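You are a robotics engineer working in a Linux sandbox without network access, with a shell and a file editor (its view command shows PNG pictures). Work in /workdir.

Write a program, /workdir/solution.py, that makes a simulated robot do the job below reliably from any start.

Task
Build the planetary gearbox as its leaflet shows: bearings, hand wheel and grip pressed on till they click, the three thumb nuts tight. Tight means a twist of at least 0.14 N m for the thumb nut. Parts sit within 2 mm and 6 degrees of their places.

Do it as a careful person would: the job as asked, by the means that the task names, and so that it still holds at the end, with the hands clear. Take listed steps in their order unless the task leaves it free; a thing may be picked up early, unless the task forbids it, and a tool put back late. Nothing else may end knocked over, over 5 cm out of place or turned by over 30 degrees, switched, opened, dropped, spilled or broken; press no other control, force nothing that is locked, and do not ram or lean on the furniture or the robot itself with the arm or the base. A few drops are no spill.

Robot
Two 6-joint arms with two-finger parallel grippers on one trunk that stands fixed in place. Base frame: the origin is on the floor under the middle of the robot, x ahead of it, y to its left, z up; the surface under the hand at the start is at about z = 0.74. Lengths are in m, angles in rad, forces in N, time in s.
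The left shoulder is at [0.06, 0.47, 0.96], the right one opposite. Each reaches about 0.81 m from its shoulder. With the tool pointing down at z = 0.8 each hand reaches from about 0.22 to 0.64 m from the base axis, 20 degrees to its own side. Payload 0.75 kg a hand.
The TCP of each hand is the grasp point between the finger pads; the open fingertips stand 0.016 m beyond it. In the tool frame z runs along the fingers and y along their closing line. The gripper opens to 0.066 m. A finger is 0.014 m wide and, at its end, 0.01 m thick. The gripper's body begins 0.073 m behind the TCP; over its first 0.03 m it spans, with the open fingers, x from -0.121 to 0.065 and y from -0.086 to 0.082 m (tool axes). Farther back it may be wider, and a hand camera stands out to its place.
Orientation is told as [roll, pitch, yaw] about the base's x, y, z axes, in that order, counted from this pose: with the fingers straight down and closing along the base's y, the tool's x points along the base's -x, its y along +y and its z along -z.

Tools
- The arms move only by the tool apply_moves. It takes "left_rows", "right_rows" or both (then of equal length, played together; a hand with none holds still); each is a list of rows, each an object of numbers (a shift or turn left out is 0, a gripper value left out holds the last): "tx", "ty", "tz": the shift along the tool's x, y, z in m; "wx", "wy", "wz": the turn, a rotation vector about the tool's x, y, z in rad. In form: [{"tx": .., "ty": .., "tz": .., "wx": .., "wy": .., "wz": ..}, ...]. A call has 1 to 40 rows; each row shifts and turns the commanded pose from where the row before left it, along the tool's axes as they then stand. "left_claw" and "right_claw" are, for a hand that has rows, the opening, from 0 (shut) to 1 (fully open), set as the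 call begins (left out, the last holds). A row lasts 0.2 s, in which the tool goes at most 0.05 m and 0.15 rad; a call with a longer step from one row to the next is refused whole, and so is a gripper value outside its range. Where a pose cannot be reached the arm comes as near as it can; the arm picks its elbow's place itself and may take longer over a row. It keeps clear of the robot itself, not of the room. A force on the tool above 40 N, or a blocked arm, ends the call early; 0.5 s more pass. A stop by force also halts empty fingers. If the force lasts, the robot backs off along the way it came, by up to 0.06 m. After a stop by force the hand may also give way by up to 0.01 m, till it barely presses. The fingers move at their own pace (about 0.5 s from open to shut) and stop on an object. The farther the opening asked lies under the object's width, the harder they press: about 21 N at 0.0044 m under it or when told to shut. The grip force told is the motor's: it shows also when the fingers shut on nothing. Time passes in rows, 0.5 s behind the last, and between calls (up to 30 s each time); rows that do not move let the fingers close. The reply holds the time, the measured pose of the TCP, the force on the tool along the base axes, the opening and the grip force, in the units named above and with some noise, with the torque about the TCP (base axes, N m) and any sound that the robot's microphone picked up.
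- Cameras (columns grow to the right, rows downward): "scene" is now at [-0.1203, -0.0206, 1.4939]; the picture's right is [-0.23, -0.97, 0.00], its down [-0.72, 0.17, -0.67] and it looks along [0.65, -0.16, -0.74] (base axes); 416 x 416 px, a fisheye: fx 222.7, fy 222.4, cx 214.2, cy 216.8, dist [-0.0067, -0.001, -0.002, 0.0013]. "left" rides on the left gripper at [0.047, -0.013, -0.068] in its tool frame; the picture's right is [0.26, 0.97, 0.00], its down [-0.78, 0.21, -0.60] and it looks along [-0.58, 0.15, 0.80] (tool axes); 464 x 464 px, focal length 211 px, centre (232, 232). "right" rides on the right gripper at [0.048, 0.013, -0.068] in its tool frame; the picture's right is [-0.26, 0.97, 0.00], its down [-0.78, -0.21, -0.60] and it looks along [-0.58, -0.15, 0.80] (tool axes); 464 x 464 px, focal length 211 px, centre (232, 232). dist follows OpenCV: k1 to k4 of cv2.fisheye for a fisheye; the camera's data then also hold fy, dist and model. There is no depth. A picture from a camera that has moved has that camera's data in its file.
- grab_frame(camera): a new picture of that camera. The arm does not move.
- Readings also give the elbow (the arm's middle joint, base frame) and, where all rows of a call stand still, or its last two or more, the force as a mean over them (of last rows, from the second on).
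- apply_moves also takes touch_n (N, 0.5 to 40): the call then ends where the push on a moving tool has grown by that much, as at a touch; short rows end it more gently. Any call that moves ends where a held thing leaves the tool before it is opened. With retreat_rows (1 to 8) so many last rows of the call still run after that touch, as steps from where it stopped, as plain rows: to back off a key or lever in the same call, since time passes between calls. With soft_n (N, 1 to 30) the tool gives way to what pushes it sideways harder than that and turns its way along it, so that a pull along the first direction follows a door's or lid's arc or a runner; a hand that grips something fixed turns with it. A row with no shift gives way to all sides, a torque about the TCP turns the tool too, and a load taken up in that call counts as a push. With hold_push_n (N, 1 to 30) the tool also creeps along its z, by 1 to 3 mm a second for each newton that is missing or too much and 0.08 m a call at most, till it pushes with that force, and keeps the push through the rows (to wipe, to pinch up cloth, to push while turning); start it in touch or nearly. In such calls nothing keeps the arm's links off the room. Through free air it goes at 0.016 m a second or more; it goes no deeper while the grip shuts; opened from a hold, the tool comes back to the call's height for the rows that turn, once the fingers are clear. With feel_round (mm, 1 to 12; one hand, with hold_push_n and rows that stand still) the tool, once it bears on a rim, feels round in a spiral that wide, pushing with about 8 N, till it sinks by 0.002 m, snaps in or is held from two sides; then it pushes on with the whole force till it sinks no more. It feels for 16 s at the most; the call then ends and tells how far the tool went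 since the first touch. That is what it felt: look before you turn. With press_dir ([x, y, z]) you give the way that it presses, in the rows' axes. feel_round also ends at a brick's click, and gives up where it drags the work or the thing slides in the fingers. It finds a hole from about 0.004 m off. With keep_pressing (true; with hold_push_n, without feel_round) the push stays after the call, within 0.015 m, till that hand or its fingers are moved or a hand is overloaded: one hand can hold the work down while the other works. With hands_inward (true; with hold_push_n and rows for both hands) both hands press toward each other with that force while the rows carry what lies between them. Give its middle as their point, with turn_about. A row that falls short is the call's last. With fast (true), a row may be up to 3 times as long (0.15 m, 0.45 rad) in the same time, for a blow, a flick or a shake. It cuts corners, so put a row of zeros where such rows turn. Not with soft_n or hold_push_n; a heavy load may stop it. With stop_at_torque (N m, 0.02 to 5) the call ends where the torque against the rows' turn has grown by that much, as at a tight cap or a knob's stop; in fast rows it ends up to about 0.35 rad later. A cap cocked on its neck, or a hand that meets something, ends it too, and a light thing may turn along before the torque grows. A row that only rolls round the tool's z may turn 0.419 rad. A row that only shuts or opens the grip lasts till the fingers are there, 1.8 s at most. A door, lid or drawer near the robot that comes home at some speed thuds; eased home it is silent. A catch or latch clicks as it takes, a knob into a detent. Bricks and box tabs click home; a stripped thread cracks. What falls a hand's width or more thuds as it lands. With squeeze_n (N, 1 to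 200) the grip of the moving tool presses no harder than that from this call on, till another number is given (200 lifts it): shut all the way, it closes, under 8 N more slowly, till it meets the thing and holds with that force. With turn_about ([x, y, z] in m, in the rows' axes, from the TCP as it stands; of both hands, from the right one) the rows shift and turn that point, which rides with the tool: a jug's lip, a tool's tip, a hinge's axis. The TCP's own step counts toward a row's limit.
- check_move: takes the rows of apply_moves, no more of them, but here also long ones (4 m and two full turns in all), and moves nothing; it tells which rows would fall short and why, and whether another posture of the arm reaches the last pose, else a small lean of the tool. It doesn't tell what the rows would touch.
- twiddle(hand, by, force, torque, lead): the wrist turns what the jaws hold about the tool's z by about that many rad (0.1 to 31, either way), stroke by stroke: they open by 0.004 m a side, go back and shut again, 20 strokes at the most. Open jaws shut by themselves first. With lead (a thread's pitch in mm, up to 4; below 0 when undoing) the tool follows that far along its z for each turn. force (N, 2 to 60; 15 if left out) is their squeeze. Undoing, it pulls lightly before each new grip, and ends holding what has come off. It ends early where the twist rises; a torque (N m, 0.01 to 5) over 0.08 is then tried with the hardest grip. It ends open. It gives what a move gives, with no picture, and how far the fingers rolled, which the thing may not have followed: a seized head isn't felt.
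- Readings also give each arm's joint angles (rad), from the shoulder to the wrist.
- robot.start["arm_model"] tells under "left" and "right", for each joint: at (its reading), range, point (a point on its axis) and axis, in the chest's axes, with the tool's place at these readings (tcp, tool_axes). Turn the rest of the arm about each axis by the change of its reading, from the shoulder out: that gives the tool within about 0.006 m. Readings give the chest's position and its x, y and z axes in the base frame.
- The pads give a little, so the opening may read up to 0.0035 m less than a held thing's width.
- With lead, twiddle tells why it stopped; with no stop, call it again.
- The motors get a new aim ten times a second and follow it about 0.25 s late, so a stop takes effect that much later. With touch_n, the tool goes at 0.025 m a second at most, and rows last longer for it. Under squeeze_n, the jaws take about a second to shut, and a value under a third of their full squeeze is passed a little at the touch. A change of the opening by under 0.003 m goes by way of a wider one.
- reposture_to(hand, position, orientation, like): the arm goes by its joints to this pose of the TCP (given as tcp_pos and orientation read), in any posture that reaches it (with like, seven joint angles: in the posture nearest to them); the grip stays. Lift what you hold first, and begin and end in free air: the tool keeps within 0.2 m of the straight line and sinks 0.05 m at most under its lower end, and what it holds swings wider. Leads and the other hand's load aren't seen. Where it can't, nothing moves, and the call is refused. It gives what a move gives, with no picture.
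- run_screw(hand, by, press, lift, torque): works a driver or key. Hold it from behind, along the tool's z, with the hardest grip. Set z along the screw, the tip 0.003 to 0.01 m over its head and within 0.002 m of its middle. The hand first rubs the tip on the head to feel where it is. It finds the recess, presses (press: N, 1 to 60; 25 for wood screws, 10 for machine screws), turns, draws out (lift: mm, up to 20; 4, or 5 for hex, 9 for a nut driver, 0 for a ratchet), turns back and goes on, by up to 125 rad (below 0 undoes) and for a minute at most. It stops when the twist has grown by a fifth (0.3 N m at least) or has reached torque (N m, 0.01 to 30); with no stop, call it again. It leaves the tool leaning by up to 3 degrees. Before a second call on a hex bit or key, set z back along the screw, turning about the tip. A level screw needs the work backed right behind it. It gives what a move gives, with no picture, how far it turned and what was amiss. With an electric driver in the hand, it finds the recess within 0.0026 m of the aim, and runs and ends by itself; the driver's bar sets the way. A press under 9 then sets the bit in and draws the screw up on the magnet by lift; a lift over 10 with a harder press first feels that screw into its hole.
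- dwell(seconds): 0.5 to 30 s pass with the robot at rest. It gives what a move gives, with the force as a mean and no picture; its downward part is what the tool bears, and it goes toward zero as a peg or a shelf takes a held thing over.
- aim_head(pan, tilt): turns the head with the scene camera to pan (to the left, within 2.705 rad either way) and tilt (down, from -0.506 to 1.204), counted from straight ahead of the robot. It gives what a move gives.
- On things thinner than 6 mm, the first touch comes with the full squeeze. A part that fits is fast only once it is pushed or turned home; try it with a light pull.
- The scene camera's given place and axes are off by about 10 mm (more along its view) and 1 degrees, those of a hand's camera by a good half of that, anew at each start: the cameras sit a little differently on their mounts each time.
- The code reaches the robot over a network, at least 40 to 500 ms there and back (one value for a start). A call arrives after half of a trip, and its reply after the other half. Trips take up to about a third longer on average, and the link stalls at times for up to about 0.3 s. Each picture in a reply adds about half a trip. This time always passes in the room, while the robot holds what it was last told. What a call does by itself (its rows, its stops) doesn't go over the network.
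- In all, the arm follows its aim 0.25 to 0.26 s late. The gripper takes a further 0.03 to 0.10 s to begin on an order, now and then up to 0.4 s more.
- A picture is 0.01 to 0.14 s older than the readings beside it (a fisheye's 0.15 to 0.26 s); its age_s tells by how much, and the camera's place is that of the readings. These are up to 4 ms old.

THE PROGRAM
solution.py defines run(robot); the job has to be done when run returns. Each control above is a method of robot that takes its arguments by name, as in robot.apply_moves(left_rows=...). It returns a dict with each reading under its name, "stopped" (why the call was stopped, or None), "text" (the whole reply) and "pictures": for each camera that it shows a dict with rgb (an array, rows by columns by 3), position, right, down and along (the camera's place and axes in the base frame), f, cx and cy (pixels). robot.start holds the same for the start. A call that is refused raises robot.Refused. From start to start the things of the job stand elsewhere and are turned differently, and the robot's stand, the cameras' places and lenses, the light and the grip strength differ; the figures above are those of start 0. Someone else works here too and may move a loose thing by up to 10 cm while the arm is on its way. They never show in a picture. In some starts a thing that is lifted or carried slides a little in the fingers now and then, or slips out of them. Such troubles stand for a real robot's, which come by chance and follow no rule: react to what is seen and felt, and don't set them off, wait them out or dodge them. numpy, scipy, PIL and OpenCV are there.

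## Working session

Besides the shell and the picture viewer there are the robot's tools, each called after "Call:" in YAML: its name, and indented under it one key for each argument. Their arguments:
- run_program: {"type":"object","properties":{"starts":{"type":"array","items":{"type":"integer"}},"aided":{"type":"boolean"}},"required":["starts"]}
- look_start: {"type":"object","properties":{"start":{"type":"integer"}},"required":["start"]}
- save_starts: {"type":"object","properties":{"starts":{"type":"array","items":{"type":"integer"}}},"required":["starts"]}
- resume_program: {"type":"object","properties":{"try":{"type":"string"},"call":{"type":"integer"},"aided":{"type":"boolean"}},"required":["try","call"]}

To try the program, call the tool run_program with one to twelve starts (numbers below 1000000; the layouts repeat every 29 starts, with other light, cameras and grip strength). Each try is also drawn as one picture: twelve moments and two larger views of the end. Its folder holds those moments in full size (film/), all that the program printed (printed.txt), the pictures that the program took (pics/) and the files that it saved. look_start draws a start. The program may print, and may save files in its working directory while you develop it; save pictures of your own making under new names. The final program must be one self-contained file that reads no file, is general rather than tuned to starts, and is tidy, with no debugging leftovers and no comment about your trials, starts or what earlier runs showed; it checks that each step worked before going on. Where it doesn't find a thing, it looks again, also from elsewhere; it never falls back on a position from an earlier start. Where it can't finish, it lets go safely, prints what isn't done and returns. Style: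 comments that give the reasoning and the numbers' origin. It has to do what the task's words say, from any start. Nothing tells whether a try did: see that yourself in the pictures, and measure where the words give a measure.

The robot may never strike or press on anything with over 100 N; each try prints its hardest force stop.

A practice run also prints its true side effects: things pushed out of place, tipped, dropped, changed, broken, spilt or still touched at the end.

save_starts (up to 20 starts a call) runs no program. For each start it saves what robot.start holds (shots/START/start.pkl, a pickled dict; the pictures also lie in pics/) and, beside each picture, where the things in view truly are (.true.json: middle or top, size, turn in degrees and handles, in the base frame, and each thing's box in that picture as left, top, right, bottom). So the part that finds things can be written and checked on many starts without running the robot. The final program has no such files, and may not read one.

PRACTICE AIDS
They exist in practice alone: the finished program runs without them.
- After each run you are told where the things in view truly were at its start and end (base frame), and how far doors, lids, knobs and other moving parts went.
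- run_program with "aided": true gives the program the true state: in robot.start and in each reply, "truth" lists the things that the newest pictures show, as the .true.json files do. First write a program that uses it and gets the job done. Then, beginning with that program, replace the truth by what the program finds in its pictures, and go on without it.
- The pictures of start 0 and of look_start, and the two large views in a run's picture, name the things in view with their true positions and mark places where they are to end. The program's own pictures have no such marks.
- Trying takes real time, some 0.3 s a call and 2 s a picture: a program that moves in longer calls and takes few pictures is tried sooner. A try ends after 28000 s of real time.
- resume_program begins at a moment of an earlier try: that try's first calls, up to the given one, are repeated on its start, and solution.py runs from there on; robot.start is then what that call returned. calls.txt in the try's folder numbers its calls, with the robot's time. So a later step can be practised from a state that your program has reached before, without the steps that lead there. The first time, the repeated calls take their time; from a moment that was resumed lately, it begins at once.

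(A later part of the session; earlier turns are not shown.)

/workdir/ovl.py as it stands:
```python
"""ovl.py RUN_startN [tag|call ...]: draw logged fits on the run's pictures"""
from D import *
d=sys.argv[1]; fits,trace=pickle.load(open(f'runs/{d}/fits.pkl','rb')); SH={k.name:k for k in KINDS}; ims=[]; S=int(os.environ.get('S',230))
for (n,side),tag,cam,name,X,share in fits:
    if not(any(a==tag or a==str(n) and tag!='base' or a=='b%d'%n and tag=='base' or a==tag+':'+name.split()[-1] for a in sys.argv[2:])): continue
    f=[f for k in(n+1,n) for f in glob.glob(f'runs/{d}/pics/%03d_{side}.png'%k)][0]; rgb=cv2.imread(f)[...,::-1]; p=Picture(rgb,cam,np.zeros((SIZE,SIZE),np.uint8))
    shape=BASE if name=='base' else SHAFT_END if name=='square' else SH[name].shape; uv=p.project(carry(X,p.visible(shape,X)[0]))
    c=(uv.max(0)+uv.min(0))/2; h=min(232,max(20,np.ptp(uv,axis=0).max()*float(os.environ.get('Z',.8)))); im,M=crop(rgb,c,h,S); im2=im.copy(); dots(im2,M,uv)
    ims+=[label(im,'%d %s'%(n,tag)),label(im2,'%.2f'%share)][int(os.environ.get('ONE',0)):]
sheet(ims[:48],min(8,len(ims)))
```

```bash
cd /workdir; cat src/g_find.py; cat harness.py dev.py solution.py
```

```text
# ---------------------------------------------------------------- finding the mat and the parts

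TABLE_TINT = np.array([0.09, -0.06, 0.12])  # the grey table beside the tan mat, as tint() tells them


def find_mat(pictures, base):
    """The rectangle that holds the most of the colour that lies round the base."""
    out = np.linalg.norm(GROUND - base[:2, 3], axis=2)
    votes, views = np.zeros(out.shape), np.full(out.shape, 0.1)
    for group in pictures:  # each camera has its own colour cast
        maps = [(logs[..., 0] - logs[..., 2], seen) for logs, seen in (overhead(picture, MAT) for picture in group)]
        tan = np.median(np.concatenate([warm[seen & (out > 0.085) & (out < 0.105)] for warm, seen in maps]))
        for warm, seen in maps:
            votes += seen * np.clip(1 + 2 * (warm - tan) / (TABLE_TINT[2] - TABLE_TINT[1]), -1, 1)
            views += seen
    found, offsets = [], np.dstack(np.mgrid[-70:71, -130:131]) * 2 * CELL
    for yaw in np.arange(-0.2, 0.2, 0.006):
        inside = (np.abs(offsets @ turn(2, yaw)[:2, :2]) < MAT_SIZE / 2).all(2)
        score = correlate((votes / views)[::2, ::2], inside / inside.sum())
        found.append((score.max(), yaw, GROUND[::2, ::2][np.unravel_index(score.argmax(), score.shape)]))
    _, yaw, middle = max(found, key=lambda rectangle: rectangle[0])
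    return shift(*middle, MAT) @ turn(2, yaw)


def mat_outline(picture, mat):
    """The edges at which the mat's colour ends: its sides' feet where they face the eye, elsewhere their tops."""
    shape, eye = Shape(), carry(inv(mat), picture.camera[:3, 3])[:2]
    corners = SQUARE * MAT_SIZE / 2
    for a, b in zip(corners, corners[1:]):
        z = TABLE - MAT if (eye - a) @ (a + b) > 0 else 0
        shape.outline(np.array([[*a, z], [*b, z]]) / MM, int(np.linalg.norm(b - a) / 0.01), np.array([-0.9, 0, 1]))
    shape.marks = shape.marks[np.linalg.norm(shape.marks[:, 0, :2] - eye, axis=1) < 0.35]
    return shape


class Survey:
    """A picture laid on the plane of the parts' middles and sorted by colour."""

    HEIGHT = MAT + 6 * MM

    def __init__(self, picture, bench):
        self.eye, self.bench = picture.camera[:3, 3], bench
        logs, seen = overhead(picture, self.HEIGHT)
        below = self.onto(np.dstack([GROUND, np.full(seen.shape, self.HEIGHT)]), MAT)
        self.inside = bench.inside(np.dstack([below, np.zeros(seen.shape)]))
        self.seen = seen & bench.region & ~self.paint(bench.gearbox, bench.base, 4 * MM)
        ground = self.seen & (self.inside > -0.03)
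        tints = tint(logs)
        plain = tints - (self.inside < 0)[..., None] * TABLE_TINT
        usual = np.median(plain[ground][::5], axis=0) if ground.any() else np.zeros(3)
        # The light falls unevenly, so brightness counts from the middle value within 45 mm.
        coarse = np.where(self.seen, plain[..., 0] - usual[0], 0)[::4, ::4]
        local = cv2.medianBlur(np.clip(128 + 100 * coarse, 78, 178).astype(np.uint8), 15) / 100 - 1.28
        light = plain[..., 0] - usual[0] - cv2.resize(local, seen.shape[::-1])
        _, red, blue = (tints - usual).transpose(2, 0, 1)
        on_mat = self.inside > 3 * MM
        grey = (np.abs(red + 0.06) < 0.12) & (np.abs(blue - 0.11) < 0.12) & (blue - red > 0.11 * on_mat)
        seal = ((red > 0.17) & (blue > -0.1)).astype(np.uint8)
        # Each limit lies about midway between the part's colour and the nearest other, as the pictures show them.
        masks = {
            "gold": (blue < -0.3) | (blue < -0.1) & (light > 0.35),
            "red": (red > 0.45) & (blue > -0.15),
            "seal": cv2.dilate(cv2.morphologyEx(seal, cv2.MORPH_CLOSE, np.ones((9, 9))), np.ones((3, 3))) > 0,
            "teal": (red < -0.35) & (blue < -0.55 * red),
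            "blue": (red < -0.12) & (blue > 0.28) & (blue > -0.55 * red),
            "black": (light < np.where(on_mat, np.where(grey, -0.2, -0.6), -0.35)) & (blue > -0.1) & (red < 0.25) & (red > -0.25),
            "white": grey & ((light > 0.2) | on_mat & (light > -0.15))}
        self.masks = {colour: mask & self.seen for colour, mask in masks.items()}

    def onto(self, points, height):
        """Where the rays to these points meet a level plane."""
        return self.eye[:2] + (points - self.eye)[..., :2] * (height - self.eye[2]) / (points - self.eye)[..., 2:]

    def paint(self, shape, X, margin=0.0, corner=(0, 0), size=GROUND.shape[:2]):
        """The cells that a shape at X covers, in a window of the plane."""
        def fill(circles, value):
            cells = (self.onto(carry(X, circles), self.HEIGHT) - GROUND[0, 0]) / CELL - corner
            cv2.fillConvexPoly(mask, cv2.convexHull(np.round(8 * cells[:, ::-1]).astype(np.int32)), value, shift=3)

        mask, circle = np.zeros(size, np.uint8), np.c_[polar(1, YAWS[::2]), np.zeros(18)]
        for x, y, low, high, radius, bore in shape.solids:
            fill(np.vstack([circle * (radius + margin - CELL / 2) + [x, y, z] for z in (low, high)]), 1)
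            if shape is RING.shape:  # only the ring's bore is wide enough to show the ground
                fill(circle * bore + [x, y, (low + high) / 2], 0)
        return mask > 0

    def match(self, kind, X, reach):
        """Slide a part's silhouette by up to that many cells: its colour should fill it and end at it. Returns the
        best agreement (1 at most), the pose there, and the share of the silhouette that the picture shows."""
        half = int((kind.radius + 0.8 * kind.height) / CELL) + 6
        middle = np.round((self.onto(X[:3, 3], self.HEIGHT) - GROUND[0, 0]) / CELL).astype(int)
        body = self.paint(kind.shape, X, corner=middle - half, size=(2 * half + 1,) * 2)
        out = cv2.distanceTransform((~body).view(np.uint8), cv2.DIST_L2, 3)
        band = (out > 1.5) & (out < 5.5)
        window = np.float32([[1, 0, half + reach - middle[1]], [0, 1, half + reach - middle[0]]])
        colour, seen = (cv2.warpAffine(mask.view(np.uint8), window, (2 * (half + reach) + 1,) * 2, flags=0)
                        for mask in (self.masks[kind.colour], self.seen))
        kernel = body / (body.sum() + 1) - 1.5 * band / (band.sum() + 1)
        score = fftconvolve(np.where(seen, colour, 0.3), kernel[::-1, ::-1], "valid")
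        i, j = np.unravel_index(score.argmax(), score.shape)
        shown = (seen[i:i + len(body), j:j + len(body)] * body).sum() / (body.sum() + 1)
        return score[i, j], shift((i - reach) * CELL, (j - reach) * CELL) @ X, shown

    def patches(self, kind):
        """The middles of the few patches of a kind's colour that are most nearly of its size."""
        cells = int((kind.radius + 0.016) / (2 * CELL))
        out = np.hypot(*np.mgrid[-cells:cells + 1, -cells:cells + 1]) * 2 * CELL - kind.radius
        disc, band = out < 0, (out > 6 * MM) & (out < 15 * MM)
        mask = cv2.blur(self.masks[kind.colour].astype(np.float32), (3, 3))[::2, ::2]
        score = correlate(mask, disc / disc.sum() - 1.5 * band / band.sum())
        for _ in range(kind.count + 3):
            point = GROUND[::2, ::2][np.unravel_index(score.argmax(), score.shape)]
            if score.max() < (0.1 if kind.radius > 0.04 else 0.25):  # ring and carrier fill a third of their disc
                break
            score[np.square(GROUND[::2, ::2] - point).sum(2) < (kind.radius + 8 * MM) ** 2] = 0
            yield point

    def parts(self, kinds):
        """The parts that the picture seems to show."""
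        found = []
        for kind in kinds:
            for point in self.patches(kind):
                tries = [self.match(kind, X, 4 + int(kind.radius / 0.005))
                         for X in self.bench.attitudes(kind, point, coarse=True)]
                score, X, _ = max(tries, key=lambda guess: guess[0] - 0.05 * (tilt(guess[1]) > 1))
                score, X, _ = self.match(kind, self.bench.settle(kind, X), 3)
                found.append(Part(kind, X, score, np.linalg.norm(X[:3, 3] - self.eye)))
        return found


def note(picture, bench):
    """Bring the loose parts and the bare ground up to date with a picture; the nearer picture counts."""
    survey, fitted = Survey(picture, bench), [seat.kind for seat in bench.fitted]
    parts = survey.parts([kind for kind in KINDS if fitted.count(kind) < kind.count])
    for part in bench.loose:
        score, X, shown = survey.match(part.kind, part.pose, 8)
        distance = np.linalg.norm(X[:3, 3] - survey.eye)
        if shown > 0.9 and (distance < part.distance + 0.02 or score < 0.1 and distance < 0.3):
            part = Part(part.kind, X, score, distance)
        parts.append(part)
    bench.loose = []
    for part in sorted(parts, key=lambda part: -part.score):
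        taken = bench.loose + [mirage for mirage in bench.mirages if mirage.kind is part.kind and part.score < 0.8]
        if part.score > 0.25 and not any(part.overlaps(other) or other.overlaps(part) for other in taken):
            bench.loose.append(part)
    near = survey.seen & (np.square(GROUND - survey.eye[:2]).sum(2) < 0.22 ** 2)
    clutter = cv2.morphologyEx(np.any(list(survey.masks.values()), 0).view(np.uint8), cv2.MORPH_OPEN, np.ones((2, 2)))
    for part in bench.loose:
        if part.score > 0.7:
            clutter[survey.paint(part.kind.shape, part.pose, 3 * MM)] = 0
    bench.clutter[near] = clutter[near]


def locate(picture, part, bench):
    """Fit a part that lies within 6 mm of where it was thought to be, however it rests."""
    kind, others = part.kind, bench.things(part.middle, 0.06, part)
    poses, fits = bench.attitudes(kind, part.middle), []
    for low, high in ((-1, 0.01), (0.01, 1), (1, 3), (3, 4)):  # level, leaning, on its side, on its head
        group = [X for X in poses if low < tilt(X) <= high]
        for X in picture.search(kind.shape, group, lattice(6 * MM, 1 * MM, LEVEL), 3, others) if group else ():
            sway = 0.08 if high == 1 else 0.01
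            trust = weights(sway, sway, 0.1, 3 * MM, 3 * MM, 2 * MM + kind.perch)
            fits.append(picture.fit(kind.shape, bench.settle(kind, X), trust, (4, 3, 2, 2), others))
    # Parts mostly stand level, so a picture has to speak clearly for anything else.
    return max(fits, key=lambda fit: fit.support * (1 - 0.1 * (tilt(fit.pose) > 0.09) - 0.1 * (tilt(fit.pose) > 2.6)))
"""Development wrapper: runs src/*.py with a log (out.txt) and the fits drawn later by ovl.py (fits.pkl)."""
import os
os.environ['OMP_NUM_THREADS']='1'
from dev import *
import dev,sys
cv2.setNumThreads(1)
TK={'sun gear':SUN,'planet gear':PLANET,'ball bearing':BEARING,'ring gear':RING,'spacer':SPACER,'three-armed carrier':CARRIER,'thumb nut':NUT,'hand wheel':WHEEL,'crank grip':GRIP}
mm=lambda v:(np.asarray(v)*1e3).round(1)
class S: n=0; t=0; truth=None; fits=[]; job=None; pic=None; depth=0; trace=[]; tn=0
def log(*a): print('%4d %6.1f'%(S.n,S.t),' '*S.depth,*a)
_call=Link.call
def call(s,name,**k):
    r=_call(s,name,**k); S.n+=1; S.t=r.get('time',S.t)
    if r.get('truth'): S.truth=r['truth']; S.tn=S.n
    S.trace.append((name,{a:b for a,b in k.items() if 'rows' not in a},{a:b for a,b in r.items() if a not in('pictures','truth','arm_model','text')}))
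    if name=='grab_frame': S.pic=(S.n,k['camera'])
    extra=[l for l in r['text'].split('\n') if not l.startswith(('left_','right_','time','chest','head ','stops so','left joints','right joints'))]
    if name!='grab_frame' and (r['stopped'] or extra): log('!',name,r['stopped'],str(extra)[:330])
    return r
Link.call=call
def true(kind,p):
    if not S.truth or S.tn!=S.n: return ''
    t=min([t for t in S.truth if TK.get(t['name']) is kind],key=lambda t:np.linalg.norm(np.array(t['centre'])-p),default=None)
    if t is None: return ''
    b=[u for u in S.truth if u['name']=='gearbox base']
    rel=np.subtract(t['centre'],b[0]['centre']) if b else [9,9,9]
    return 'T(%s r%.0f foot%.0f yaw%d tilt%d)'%(t['centre'][:2],np.hypot(*rel[:2])*1e3,(t['centre'][2]-t['size'][2]/2-MAT)*1e3,t['yaw'],t['tilt'])
def keep(tag,picture,name,fit): S.fits.append((S.pic,tag,picture.camera,name,fit.pose,fit.share))
def wrapm(name,after=None,before=None,owner=None):
    owner=owner or Job; f=getattr(owner,name)
    def g(*a,**k):
        if before: log(name,before(*a,**k)); S.depth+=1
        c=time.process_time()
        try: r=f(*a,**k)
        finally:
            if before: S.depth-=1
        if after:
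            m=after(r,*a,**k); c=time.process_time()-c
            if m is not None: log(name,'->',m,'cpu%.1f'%c if c>1.5 else '')
        return r
    setattr(owner,name,g)
deg=lambda x:round(float(np.degrees(x)),1)
_fit=Picture.fit
def fit(p,*a,**k):
    r=_fit(p,*a,**k); S.last.append((p,r)); return r
S.last=[]; Picture.fit=fit
def best(tag,name):
    p,f=max(S.last,key=lambda x:x[1].support); keep(tag,p,name,f); S.last=[]; return f
def a_held(f,j,p): keep('held',p,j.held.kind.name,f); S.last=[]; X=j.arm.tool@j.held.pose; return '%s tilt%.1f sh%.2f w%.1f %s'%(mm(j.held.pose[:3,3]),deg(tilt(X)),f.share,j.arm.width*1e3,true(j.held.kind,X[:3,3]))
def a_base(f,j,p):
    keep('base',p,'base',f); S.last=[]; d=gap(j.bench.base,getattr(S,'B',j.bench.base)); S.B=j.bench.base
    return '%s %.1f sh%.2f'%(mm(d[3:]),deg(d[2]),f.share) if f.share<.55 or np.linalg.norm(d[3:])>.002 or abs(d[2])>.03 else None
def a_loose(f,j,p,part): keep('loose',p,part.kind.name,f); S.last=[]; return '%s tilt%.0f sh%.2f'%(mm(f.pose[:3,3]),deg(tilt(f.pose)),f.share)
def a_locate(f,p,part,b): keep('locate',p,part.kind.name,f); S.last=[]; return '%s tilt%.0f sh%.2f sc%.2f %s'%(mm(f.pose[:3,3]),deg(tilt(f.pose)),f.share,part.score,true(part.kind,part.middle))
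def a_inspect(r,j,seat):
    f=best('inspect',seat.kind.name); return '%s %s tilt%.1f sh%.2f %s'%(r is not None,mm((f.pose-j.bench.place(seat))[:3,3]),deg(tilt(f.pose)),f.share,true(seat.kind,f.pose[:3,3]))
def a_square(f,j,seat): keep('square',S.last[-1][0],'square',f); S.last=[]; return '%.1f sh%.2f %s'%(deg(wrap(heading(f.pose[:,0]),np.pi/2)),f.share,true(SUN,f.pose[:3,3]))
wrapm('see_held',a_held); wrapm('see_base',a_base); wrapm('see_loose',a_loose); wrapm('locate',a_locate,owner=dev); wrapm('inspect',a_inspect); wrapm('see_square',a_square)
wrapm('build',None,lambda j,s:'=========== %s  cpu %.0f'%(s.kind.name,time.process_time()))
wrapm('plan',lambda r,j,p,s:'%s lean%.2f z%.1f'%(r[0].side,lean(r[1]),(r[1][2,3]-MAT)*1e3))
wrapm('line_up',lambda r,j,s,X:'%s lean%.2f'%(mm(j.offset(s)),lean(r)))
wrapm('passes',lambda r,j,s,h,p:'%s gate%.0f %s'%(r,h*1e3,mm(j.offset(s))))
for m in('set_down','recover','search'): wrapm(m,None,lambda *a:'')
wrapm('tamp',None,lambda j,s,p,f:'%d N'%f)
wrapm('take_bearings',lambda r,j:'base %s %.0f, %d loose: %s'%(mm(j.bench.base[:2,3]),deg(heading(j.bench.base[:,0])),len(j.bench.loose),' '.join('%s%.0f'%(p.kind.name[-4:],p.score*10) for p in j.bench.loose)))
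def probe(j,tag,r):
    a=j.arm; a.look(); log(tag,'z%.1f'%((a.tool[2,3]-MAT)*1e3),'q5 %.2f'%a.joints[5],'w%.1f'%(a.width*1e3),true(NUT,a.tool[:3,3]),[(t['centre'][:2],t['yaw']) for t in S.truth or [] if t['name']=='gearbox base'])
Job.probe=probe
_init=Job.__init__
def init(j,robot): S.job=j; _init(j,robot)
Job.__init__=init
def main(robot,seats=None):
    sys.stdout=open('out.txt','w',buffering=1)
    if seats: dev.leaflet=seats
    try: dev.run(robot)
    except Exception: print(traceback.format_exc()[-1500:])
    log('end cpu %.0f'%time.process_time()); pickle.dump((S.fits,S.trace),open('fits.pkl','wb')); sys.stdout=sys.__stdout__
import glob,pickle,os,time,traceback
exec(''.join(open(f).read() for f in sorted(glob.glob('/workdir/src/*.py'))))
np.set_printoptions(precision=2,suppress=True,linewidth=220)
import sys; sys.path.insert(0,'/workdir')
from harness import *
N=int(os.getcwd().split('start')[-1])
full=leaflet
def short():
    L=full(); by=lambda k:[s for s in L if s.kind is k]
    if N in(1,10,14,15,19,6): return by(SUN)+by(NUT)[:2]+by(WHEEL)+by(GRIP)
    return by(SUN)+[Seat(SPACER,p,12,[61],[],0,15,False) for p in POSTS]+[Seat(SPACER,(0,0),26,[80],[],0,40,False)]
def run(robot): main(robot,short)
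```

```bash
cd /workdir; cat src/h_job.py
```

```text
# ---------------------------------------------------------------- the job

TRAVEL = 0.90  # what hangs from the hand at this height clears the gearbox
HOVER = 8 * MM
TIGHT = 0.2  # N m: the 0.14 that the task asks for, and a margin for the joints' friction in the reading


class GiveUp(Exception):
    """The job cannot go on."""


class Job:
    def __init__(self, robot):
        self.link, self.bench = Link(robot), Bench()
        self.arms = [Arm(self.link, side) for side in ("left", "right")]
        self.arm = self.held = None  # the arm at work, and its part with the pose in the tool's frame

    # ------------------------------------------------------------ looking round

    def park(self, arm):
        """Out to the arm's own side, clear of the other arm and of the mat."""
        point = np.array([0.32, -0.44 * arm.sense, 1.0])
        arm.travel(hand_pose(point, heading(point - arm.shoulder), 0.3), 0.95, FULL_OPENING)

    def use(self, arm):
        if self.arm not in (None, arm):
            self.park(self.arm)
        self.arm = arm

    def tour(self, arm, poses):
        """A shot (arm, picture, joint readings, opening) from each pose."""
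        self.use(arm)
        arm.travel(poses[0], TRAVEL, FULL_OPENING)
        shots = []
        for X in poses:
            arm.move([X, X])
            shots.append((arm, arm.snap(), arm.joints, arm.width))
        return shots

    def overview(self, arm, lap):
        """Shots of an arm's half of the table; later laps look from nearer and from other sides."""
        ys = {"left": (0.44, 0.18), "right": (-0.34, -0.08)}[arm.side]
        aims = [(0.35, ys[0]), (0.55, ys[0]), (0.55, ys[1]), (0.35, ys[1])]
        if lap:
            ys = np.linspace(ys[0], 0.05, 4)
            aims = [(x, y) for x, way in ((0.31, 1), (0.46, -1), (0.61, 1)) for y in ys[::way]]
        swing = (0, 0.5, -0.5)[lap % 3]
        return self.tour(arm, [arm.view(np.r_[aim, MAT], 0.24 if lap else 0.28, swing) for aim in aims])

    def search(self, lap):
        self.bench.mirages = []
        for arm in sorted(self.arms, key=lambda arm: arm is not self.arm):
            for _, *shot in self.overview(arm, lap):
                note(arm.picture(*shot), self.bench)

    def take_bearings(self):
        """Measure the cameras' mounts and the joints' errors, and find the base, the mat and the parts."""
        bench, mounts = self.bench, [arm.mount for arm in self.arms]
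        self.park(self.arms[1])
        for lap in range(3):
            overview, fingers = [], []
            for arm, mount in zip(self.arms, mounts):
                shots = self.overview(arm, lap)
                fit = sight_fingers(np.mean([rgb for _, rgb, *_ in shots], 0), mount, arm.width)
                arm.offsets, arm.sag, arm.mount = np.zeros(6), np.zeros(2), inv(fit.pose) @ mount
                overview, fingers = overview + shots, fingers + [(mount, fit)]
            base = shift(*max((spot_base(arm.picture(*shot)) for arm, *shot in overview), key=lambda spot: spot[0])[1], MAT)
            shots = []
            for arm in self.arms[::-1]:  # views that differ in every joint: distance, swing, pitch and roll
                views = [arm.view(base[:3, 3] + UP * 0.02, *view) for view in (
                    (0.2, 0, 0, -1.1), (0.17, -0.5, 0.3, -0.5), (0.24, 0, 0.5, 0), (0.17, 0, 0, 0),
                    (0.22, 0.5, 0.3, 0.5), (0.18, 0, 0, 1.1), (0.26, 0.3, 0.15, -0.3), (0.2, -0.3, 0.1, 0.6))]
                shots += self.tour(arm, [raised(X, max(0.0, 0.86 - X[2, 3])) for X in views])
            bench.base = measure_arms(self.arms, shots, fingers, base)
            if bench.base is not None:
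                bench.lay_out(find_mat([[arm.picture(*shot) for by, *shot in overview + shots[::3] if by is arm]
                                        for arm in self.arms], bench.base))
                for arm, *shot in shots[2::4] + overview:
                    note(arm.picture(*shot), bench)
                return
        raise GiveUp("the base was not found")

    def viewpoint(self, arm, *view):
        X = arm.view(*view)
        while self.bench.room(X, FULL_OPENING) < 12 * MM:
            X = raised(X, 0.01)
        return X

    def find(self, seat):
        """A loose part for a seat, as a close picture has just shown it."""
        bench, kind = self.bench, seat.kind
        for lap in range(1, 4):
            for _ in range(8):
                parts = [part for part in bench.loose if part.kind is kind]
                if not parts:
                    break
                fitter = self.fitter(seat)
                part = max(parts, key=lambda part: min(part.score, 0.7) - 0.1 * tilt(part.pose)
                           - 0.3 * np.linalg.norm(part.middle - fitter.shoulder))
                arm = fitter if needed_pitch(fitter, part.middle) < 0.5 else min(
                    self.arms, key=lambda arm: np.linalg.norm(part.middle - arm.shoulder))
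                self.use(arm)
                arm.travel(self.viewpoint(arm, part.middle, 0.17, (0, 0.4, -0.4)[lap - 1]), TRAVEL, FULL_OPENING)
                picture, aim = arm.look(), part.middle
                note(picture, bench)
                near = [part for part in bench.loose if part.kind is kind and np.linalg.norm(part.middle - aim) < 0.03]
                for part in sorted(near, key=lambda part: np.linalg.norm(part.middle - aim)):
                    fit = locate(picture, part, bench)
                    if fit.share > 0.5 and fit.share + part.score > 1:
                        part.pose, part.score = fit.pose, 1.0
                        return part
                    bench.loose.remove(part)
                    bench.mirages.append(part)
            if lap < 3:
                self.search(lap)
        raise GiveUp(f"no {kind.name} was found")

    def fitter(self, seat):
        """The arm that has to lean the least at a seat."""
        return min(self.arms, key=lambda arm: needed_pitch(arm, carry(self.bench.place(seat), UP * 0.02)))

    def see_held(self, picture):
        """Find how the part sits in the fingers. The pads fix it across, but it may slide and pivot on them."""
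        arm, kind = self.arm, self.held.kind
        if not -5 * MM < arm.width - span(kind, self.held.pose) < 4 * MM:
            raise Mishap(f"the fingers' opening does not fit the {kind.name}")
        pad, guess = arm.tool @ shift(*PAD), arm.tool @ self.held.pose
        trust = weights_in(pad, guess, 0.015, 0.04, 0.02 if kind is CARRIER else 0.1, 2 * MM, 0.4 * MM, 2 * MM)
        pivots = [pad @ turn(1, angle) @ inv(pad) @ guess for angle in np.arange(-4, 5) * 0.08]
        slides = picture.search(kind.shape, pivots, lattice(6 * MM, 1 * MM, pad[:3, ::2].T), 3)
        fit = max([picture.fit(kind.shape, guess, trust, (4, 3, 2, 2))]
                  + [picture.fit(kind.shape, X, trust, (3, 2, 2)) for X in slides],
                  key=lambda fit: fit.support * (1 - 0.2 * min(1, np.linalg.norm(gap(fit.pose, guess)[:3]) / 0.2)))
        if fit.share < 0.3:
            raise Mishap(f"the {kind.name} does not show between the fingers")
        self.held.pose = inv(arm.tool) @ fit.pose
        return fit

    def see_base(self, picture):
        """Follow the base. The pose is kept as this arm sees it here, with what error its calibration has left."""
        bench, start = self.bench, level(self.bench.base, MAT)
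        others = [(self.held.kind.shape, self.arm.tool @ self.held.pose)] if self.held else []
        trust = weights(0.002, 0.002, 0.03, 3 * MM, 3 * MM, 0.4 * MM)
        fit = picture.fit(bench.gearbox, start, trust, (8, 6, 4, 3, 2, 2), others)
        for reach, spin in ((0.015, 0.3), (0.11, 1.05)):  # it has been dragged, or moved by someone
            if fit.share < 0.45:
                for X in picture.search(bench.gearbox, [start], lattice(reach, reach / 30, LEVEL), 2, others):
                    spun = [X @ turn(2, angle) for angle in np.arange(-spin, spin, 0.03)]
                    X, = picture.search(bench.gearbox, spun, lattice(3 * MM, 1.5 * MM, LEVEL), 1, others)
                    fit = max(fit, picture.fit(bench.gearbox, X, trust, (4, 3, 2, 2), others), key=lambda fit: fit.support)
        if fit.share < 0.35:
            raise Mishap("the base does not show where it was")
        bench.base = level(fit.pose, fit.pose[2, 3])
        return fit

    def observe(self):
        picture = self.arm.look()
        if self.held:
            self.see_held(picture)
        self.see_base(picture)
        return picture

    # ------------------------------------------------------------ taking and setting down

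    def plan(self, part, seat):
        """The arm, tool pose and opening to take a part with: straight for its seat if that can be done, else for
        setting it down upright within the reach of the arm that works at the seat."""
        bench, kind, best = self.bench, part.kind, (np.inf,)
        spots, sequels = bench.spots(kind, self.fitter(seat)), {}
        for cramped in (False, True):
            for pitch in sorted(PITCHES[12:15:2].tolist() + PITCHES[1::2].tolist() + [0.85], key=abs):
                if best[0] < 1.5 * cramped + 0.5 * abs(pitch) + 0.3:
                    break
                for arm in self.arms:
                    for cost, X, opening in bench.grasps(arm, part, pitch, cramped)[:8]:
                        in_hand, cost = gripped(part, X), cost + 1.5 * cramped + 0.1 * (arm is not self.arm)
                        if cost > best[0]:
                            break
                        key = arm, *np.round(np.r_[in_hand[:3, 2] * 10, in_hand[:2, 3] * 50]), kind is WHEEL and cost
                        if key not in sequels:
                            sequels[key] = bench.placing(arm, seat, in_hand)[0]
                            if sequels[key] == np.inf and cost + 1 < best[0]:
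                                sequels[key] = 1 + bench.setting(arm, kind, in_hand, spots)[0]
                        best = min(best, (cost + sequels[key], arm, X, opening), key=lambda way: way[0])
        if best[0] == np.inf:
            bench.loose.remove(part)
            bench.mirages.append(part)
            raise Mishap(f"no hand can get at this {kind.name}")
        return best[1:]

    def grasp(self, part, arm, X, opening):
        """Take a part with the tool at X, which follows the part as closer pictures correct its pose."""
        kind, handle = part.kind, carry(inv(part.pose) @ X, PAD)
        self.use(arm)
        arm.travel(raised(X, 0.046), TRAVEL, opening)
        for attempt in range(4):
            before = part.pose
            self.see_loose(arm.look(), part)
            X = follow_part(part, before, handle) @ X
            if attempt and np.hypot(*(X - arm.tool)[:2, 3]) < 1.5 * MM:
                break
            arm.arrive(raised(X, 0.022), 1 * MM, 2)
        self.bench.spurned.append(X)
        if arm.lower(X[2, 3]) > 4 * MM:
            raise Mishap(f"the fingers did not get down beside the {kind.name}")
        arm.grip(0, 3)
        self.held = Part(kind, gripped(part, arm.tool))
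        self.bench.loose.remove(part)
        if arm.rise(0.04)["stopped"]:
            raise Mishap(f"the {kind.name} did not come up")
        self.see_held(arm.look())
        self.held.pose = righted(kind, self.held.pose)
        self.bench.spurned.pop()

    def see_loose(self, picture, part):
        kind, sway = part.kind, 0.01 if upright(part.pose) else 0.05
        others = self.bench.things(part.middle, 0.06, part)
        trust = weights(sway, sway, 0.05, 4 * MM, 4 * MM, 1.5 * MM + kind.perch / 2)
        fit = max((picture.fit(kind.shape, X, trust, (4, 3, 2, 2), others, part.pose)
                   for X in picture.search(kind.shape, [part.pose], lattice(10 * MM, 0.7 * MM, LEVEL), 3, others)),
                  key=lambda fit: fit.support)
        if fit.share < 0.4:
            raise Mishap(f"the {kind.name} is no longer where it was")
        part.pose = fit.pose
        return fit

    def let_go(self):
        """Open the fingers well clear of the part, and lift them off it."""
        self.arm.grip(self.arm.width + SLACK + 1.5 * MM, 3)
        self.held = None
        self.arm.rise(0.04)

    def set_down(self, seat):
        arm, held = self.arm, self.held
        X = self.bench.setting(arm, held.kind, held.pose, self.bench.spots(held.kind, self.fitter(seat)))[1]
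        if X is None:
            raise GiveUp(f"there is no place to set the {held.kind.name} down")
        arm.travel(raised(X, 0.03), TRAVEL)
        self.see_held(arm.look())
        arm.lower(arm.tool[2, 3] - lowest(held.kind, arm.tool @ held.pose) + MAT + 0.5 * MM)
        self.bench.loose.append(Part(held.kind, arm.tool @ held.pose, 1.0, 1.0))
        self.let_go()

    def fetch(self, seat):
        """Get a part into a hand that can take it to its seat; returns the tool's pose there."""
        for _ in range(5):
            part = self.find(seat)
            self.grasp(part, *self.plan(part, seat))
            cost, X = self.bench.placing(self.arm, seat, self.held.pose)
            if cost < np.inf:
                return X
            self.set_down(seat)
        raise Mishap(f"the {seat.kind.name} could not be brought into a hold that suits its seat")

    # ------------------------------------------------------------ fitting

    def aligned(self, seat, X, twist=0.0):
        """The tool pose near X at which the held part is in its seat. A tilt under 2 degrees is within both the
        picture's error and the play on a post, and is left alone."""
        have, want = X @ self.held.pose, self.bench.place(seat)
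        slant = np.cross(have[:3, 2], UP)
        spin = wrap(heading(want[:, 0]) - heading(have[:, 0]), seat.kind.period) if seat.kind.period else twist
        turned = nudge(have, np.r_[slant * (np.linalg.norm(slant) > 0.035) + UP * spin, want[:3, 3] - have[:3, 3]])
        return turned @ inv(self.held.pose)

    def offset(self, seat):
        """Where the held part is, counted from its seat."""
        return (self.arm.tool @ self.held.pose - self.bench.place(seat))[:3, 3]

    def line_up(self, seat, X):
        """Hover over the seat until the picture shows the part above it. The way down drifts outward by some
        0.6 mm, so the hand starts a little inward."""
        inward = np.r_[polar(0.4 * MM, heading(self.arm.shoulder - X[:3, 3])), 0]
        for _ in range(4):
            self.arm.arrive(shift(*inward) @ raised(X, seat.entry + HOVER))
            self.observe()
            X = self.aligned(seat, X)
            if lean(X) > seat.steepest + 0.1:
                raise Mishap(f"the {seat.kind.name} has turned in the fingers")
            if np.hypot(*(self.offset(seat) - inward)[:2]) < 0.7 * MM and np.linalg.norm(gap(X, self.arm.tool)[:3]) < 0.04:
                break
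        if np.hypot(*self.offset(seat)[:2]) > 3 * MM:
            raise Mishap(f"the {seat.kind.name} could not be lined up")
        return X

    def passes(self, seat, height, pin):
        """Take the held part through a gate at that height: it has passed if it follows the hand 3.5 of 6 mm down.
        If it does not, feel for the pin, or push till the roofs on the teeth turn the gears into mesh."""
        arm = self.arm
        arm.sink(arm.tool[2, 3] - self.offset(seat)[2] + height - 6 * MM, 3 * MM)
        for last in (False, True):
            self.observe()
            offset = self.offset(seat)
            if np.hypot(*offset[:2]) > 5 * MM or tilt(arm.tool @ self.held.pose) > 0.2:
                return False
            if offset[2] < height - 3.5 * MM or last:
                return offset[2] < height - 3.5 * MM
            if pin:
                arm.press(8, 3, feel_round=3)
                arm.restart()
            else:
                arm.press(4, 8)

    def mount(self, seat, X):
        """Bring the held part onto its pin and let it go there."""
        arm, pose = self.arm, seat.pose
        arm.travel(raised(X, seat.entry + HOVER + 0.024), max(TRAVEL, X[2, 3] + seat.entry + 0.02))
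        self.observe()
        for attempt in range(5):
            seat.pose = pose @ turn(2, seat.twist * (0, 1, -1, 2, -2)[attempt] * bool(seat.kind.period))
            X = self.line_up(seat, self.aligned(seat, X, seat.twist * bool(attempt)))
            if seat.kind is NUT:
                return self.start_nut(seat)
            if all(self.passes(seat, *gate) for gate in seat.gates):
                arm.sink(arm.tool[2, 3] - self.offset(seat)[2] + seat.release)
                return self.let_go()
            arm.rise(seat.entry + 0.02 - self.offset(seat)[2])
            arm.sync()
            self.observe()
        raise Mishap(f"the {seat.kind.name} would not go on")

    def inspect(self, seat):
        """The part that sits on a seat's pin, seen slantwise from where the hand is; None if none shows."""
        bench, kind, picture = self.bench, seat.kind, self.observe()
        others, X = [(bench.gearbox, bench.base)], bench.place(seat)
        heights = np.arange(-2 * MM, seat.entry + 4 * MM, 0.5 * MM)
        trust = weights(0.03, 0.03, 0.05, 0.5 * MM, 0.5 * MM, 3 * MM)
        fit = max((picture.fit(kind.shape, Y, trust, (3, 2, 2), others)
                   for Y in picture.search(kind.shape, [raised(X, 1 * MM)], np.outer(heights, UP), 4, others)),
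                  key=lambda fit: fit.support)
        there = fit.share > 0.45 and np.hypot(*(fit.pose - X)[:2, 3]) < 2.5 * MM
        return Part(kind, fit.pose) if there else None

    def stance(self, part, point, pad, opening, steepest=0.5):
        """The arm and tool pose that bring a pad point to a point on the gearbox, clear of all else."""
        self.bench.loose.append(part)
        ways = [(self.bench.cost(arm, raised(X, 6 * MM), opening) + 0.3 * (arm is not self.arm)
                 + 0.02 * np.linalg.norm(gap(X, arm.tool)[:3]), arm, X)
                for arm in self.arms for pitch in np.arange(0, steepest, 0.05) for yaw in YAWS[::2]
                for X in [hand_pose(point, yaw, pitch) @ shift(*-pad(pitch))]
                if pitch < needed_pitch(arm, point) + 0.12]
        self.bench.loose.remove(part)
        cost, arm, X = min(ways, key=lambda way: way[0])
        if cost == np.inf:
            raise Mishap(f"no hand can get at the {part.kind.name}")
        return arm, X

    def tamp(self, seat, part, force):
        """Press a part home with the fingertips, which straddle its pin."""
        kind = part.kind
        top = carry(part.pose, UP * kind.height)
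        if kind is RING:  # on the side that stands highest
            top = max(carry(part.pose, np.c_[polar(0.063, YAWS), np.full(36, kind.height)]), key=lambda point: point[2])
        arm, X = self.stance(part, top, lambda pitch: np.array([4 + 8 * pitch, 0, 16]) * MM, kind.straddle)
        wide = kind.straddle + 10 * MM * (kind.straddle > 0)
        self.use(arm)
        arm.travel(raised(X, 0.03 + max(0.0, MAT + 0.065 - top[2])), MAT + 0.1, wide)
        before = self.bench.base
        self.observe()
        X = shift(*(self.bench.place(seat) - before @ seat.pose)[:3, 3]) @ X
        arm.arrive(raised(X, 8 * MM), 0.7 * MM, 3, 0.02)
        arm.grip(kind.straddle, 2)
        arm.sink(X[2, 3] + 2 * MM)
        arm.press(force, 10)
        arm.grip(wide, 1)
        arm.rise(0.05)
        arm.sync()

    def stand_back(self, seat):
        """Go where the camera has a seat at 30 degrees from the vertical, so that heights show."""
        point = carry(self.bench.place(seat), UP * seat.kind.height)
        self.use(self.arm if needed_pitch(self.arm, point) < 0.55 else self.fitter(seat))
        self.arm.travel(self.viewpoint(self.arm, point, 0.14, 0, 0.35), TRAVEL, FULL_OPENING)

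    def finish(self, seat, clicks):
        """See to it that a part on its pin is home: low enough, and clicked if it should. False if it is not on."""
        for force in (10, 16, 22, None):
            self.stand_back(seat)
            part = self.inspect(seat)
            if part is None:
                return False
            low = (part.pose - self.bench.place(seat))[2, 3] < 3 * MM and tilt(part.pose) < 0.08
            if seat.kind is NUT:
                return self.tighten(seat, part)
            if low and (self.link.clicks > clicks or not seat.click):
                return True
            if force:
                self.tamp(seat, part, force if seat.click else force / 2)
        raise Mishap(f"the {seat.kind.name} does not go home")

    def start_nut(self, seat):
        arm = self.arm
        arm.sink(arm.tool[2, 3] - self.offset(seat)[2] + seat.entry - 3 * MM, 3 * MM)
        for k in range(5):
            reply = arm.act("twiddle", hand=arm.side, by=(3, 12, 20, 20, 20)[k], force=15, lead=1.25, torque=0.06)
            self.held = None
            self.probe("twiddle", reply)
            if reply["stopped"] or "rise" in reply["text"]:
                break
        reply = arm.act("twiddle", hand=arm.side, by=3, force=15, lead=1.25, torque=TIGHT)
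        self.probe("tight", reply)
        arm.grip(NUT.width + SLACK, 2)
        arm.rise(0.04)
        arm.sync()

    def tighten(self, seat, part):
        return True

    def see_square(self, seat):
        """Turn the wheel's seat as the square on the sun's shaft stands."""
        bench, picture = self.bench, self.observe()
        poses = [bench.base @ shift(z=12 * MM) @ turn(2, spin) for spin in YAWS[:18] / 2]
        trust = weights(0.005, 0.005, 0.2, 0.4 * MM, 0.4 * MM, 0.4 * MM)
        fit = max((picture.fit(SHAFT_END, X, trust, (2, 2)) for X in picture.search(
            SHAFT_END, poses, lattice(1 * MM, 0.5 * MM, LEVEL), 3)), key=lambda fit: fit.support)
        seat.pose = shift(*seat.pose[:3, 3]) @ turn(2, heading((inv(bench.base) @ fit.pose)[:, 0]))
        return fit

    def recover(self, seat):
        """Get the hand free and empty."""
        arm = self.arm
        arm.restart()
        if self.held and arm.width > 0.5 * min(self.held.kind.width, self.held.kind.height):
            arm.rise(0.05)
            arm.sync()
            try:
                return self.set_down(seat)
            except Mishap as mishap:
                print(mishap)
        self.let_go()
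        arm.sync()

    def build(self, seat):
        clicks, started = self.link.clicks, False
        for _ in range(8):
            try:
                if started and self.finish(seat, clicks):
                    return self.bench.add(seat)
                if seat.kind is WHEEL:
                    self.stand_back(seat)
                    self.see_square(seat)
                if seat.kind is GRIP:
                    seat.pose = shift(*carry(self.bench.fitted[-1].pose, np.r_[CRANK, 10] * MM))
                X = self.fetch(seat)
                started = True
                self.mount(seat, X)
            except Mishap as mishap:
                print(mishap)
                self.recover(seat)
        raise GiveUp(f"the {seat.kind.name} could not be fitted")


def follow_part(part, before, handle):
    """The level motion of a part's handle since it was thought to be at that pose."""
    a, b = (carry(X, handle) for X in (before, part.pose))
    axis = 0 if part.kind is CARRIER else 2
    turned = wrap(heading(part.pose[:, axis]) - heading(before[:, axis])) if axis == 0 or lying(before) else 0
    return shift(*b) @ turn(2, turned) @ shift(*-a)


def run(robot):
    job, seats = Job(robot), leaflet()
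    try:
        job.take_bearings()
        for seat in seats:
            job.build(seat)
    except (GiveUp, Mishap, robot.Refused) as trouble:
        print(f"Stopped: {trouble}. Not fitted:", ", ".join(seat.kind.name for seat in seats[len(job.bench.fitted):]))
    job.park(job.arm)
```

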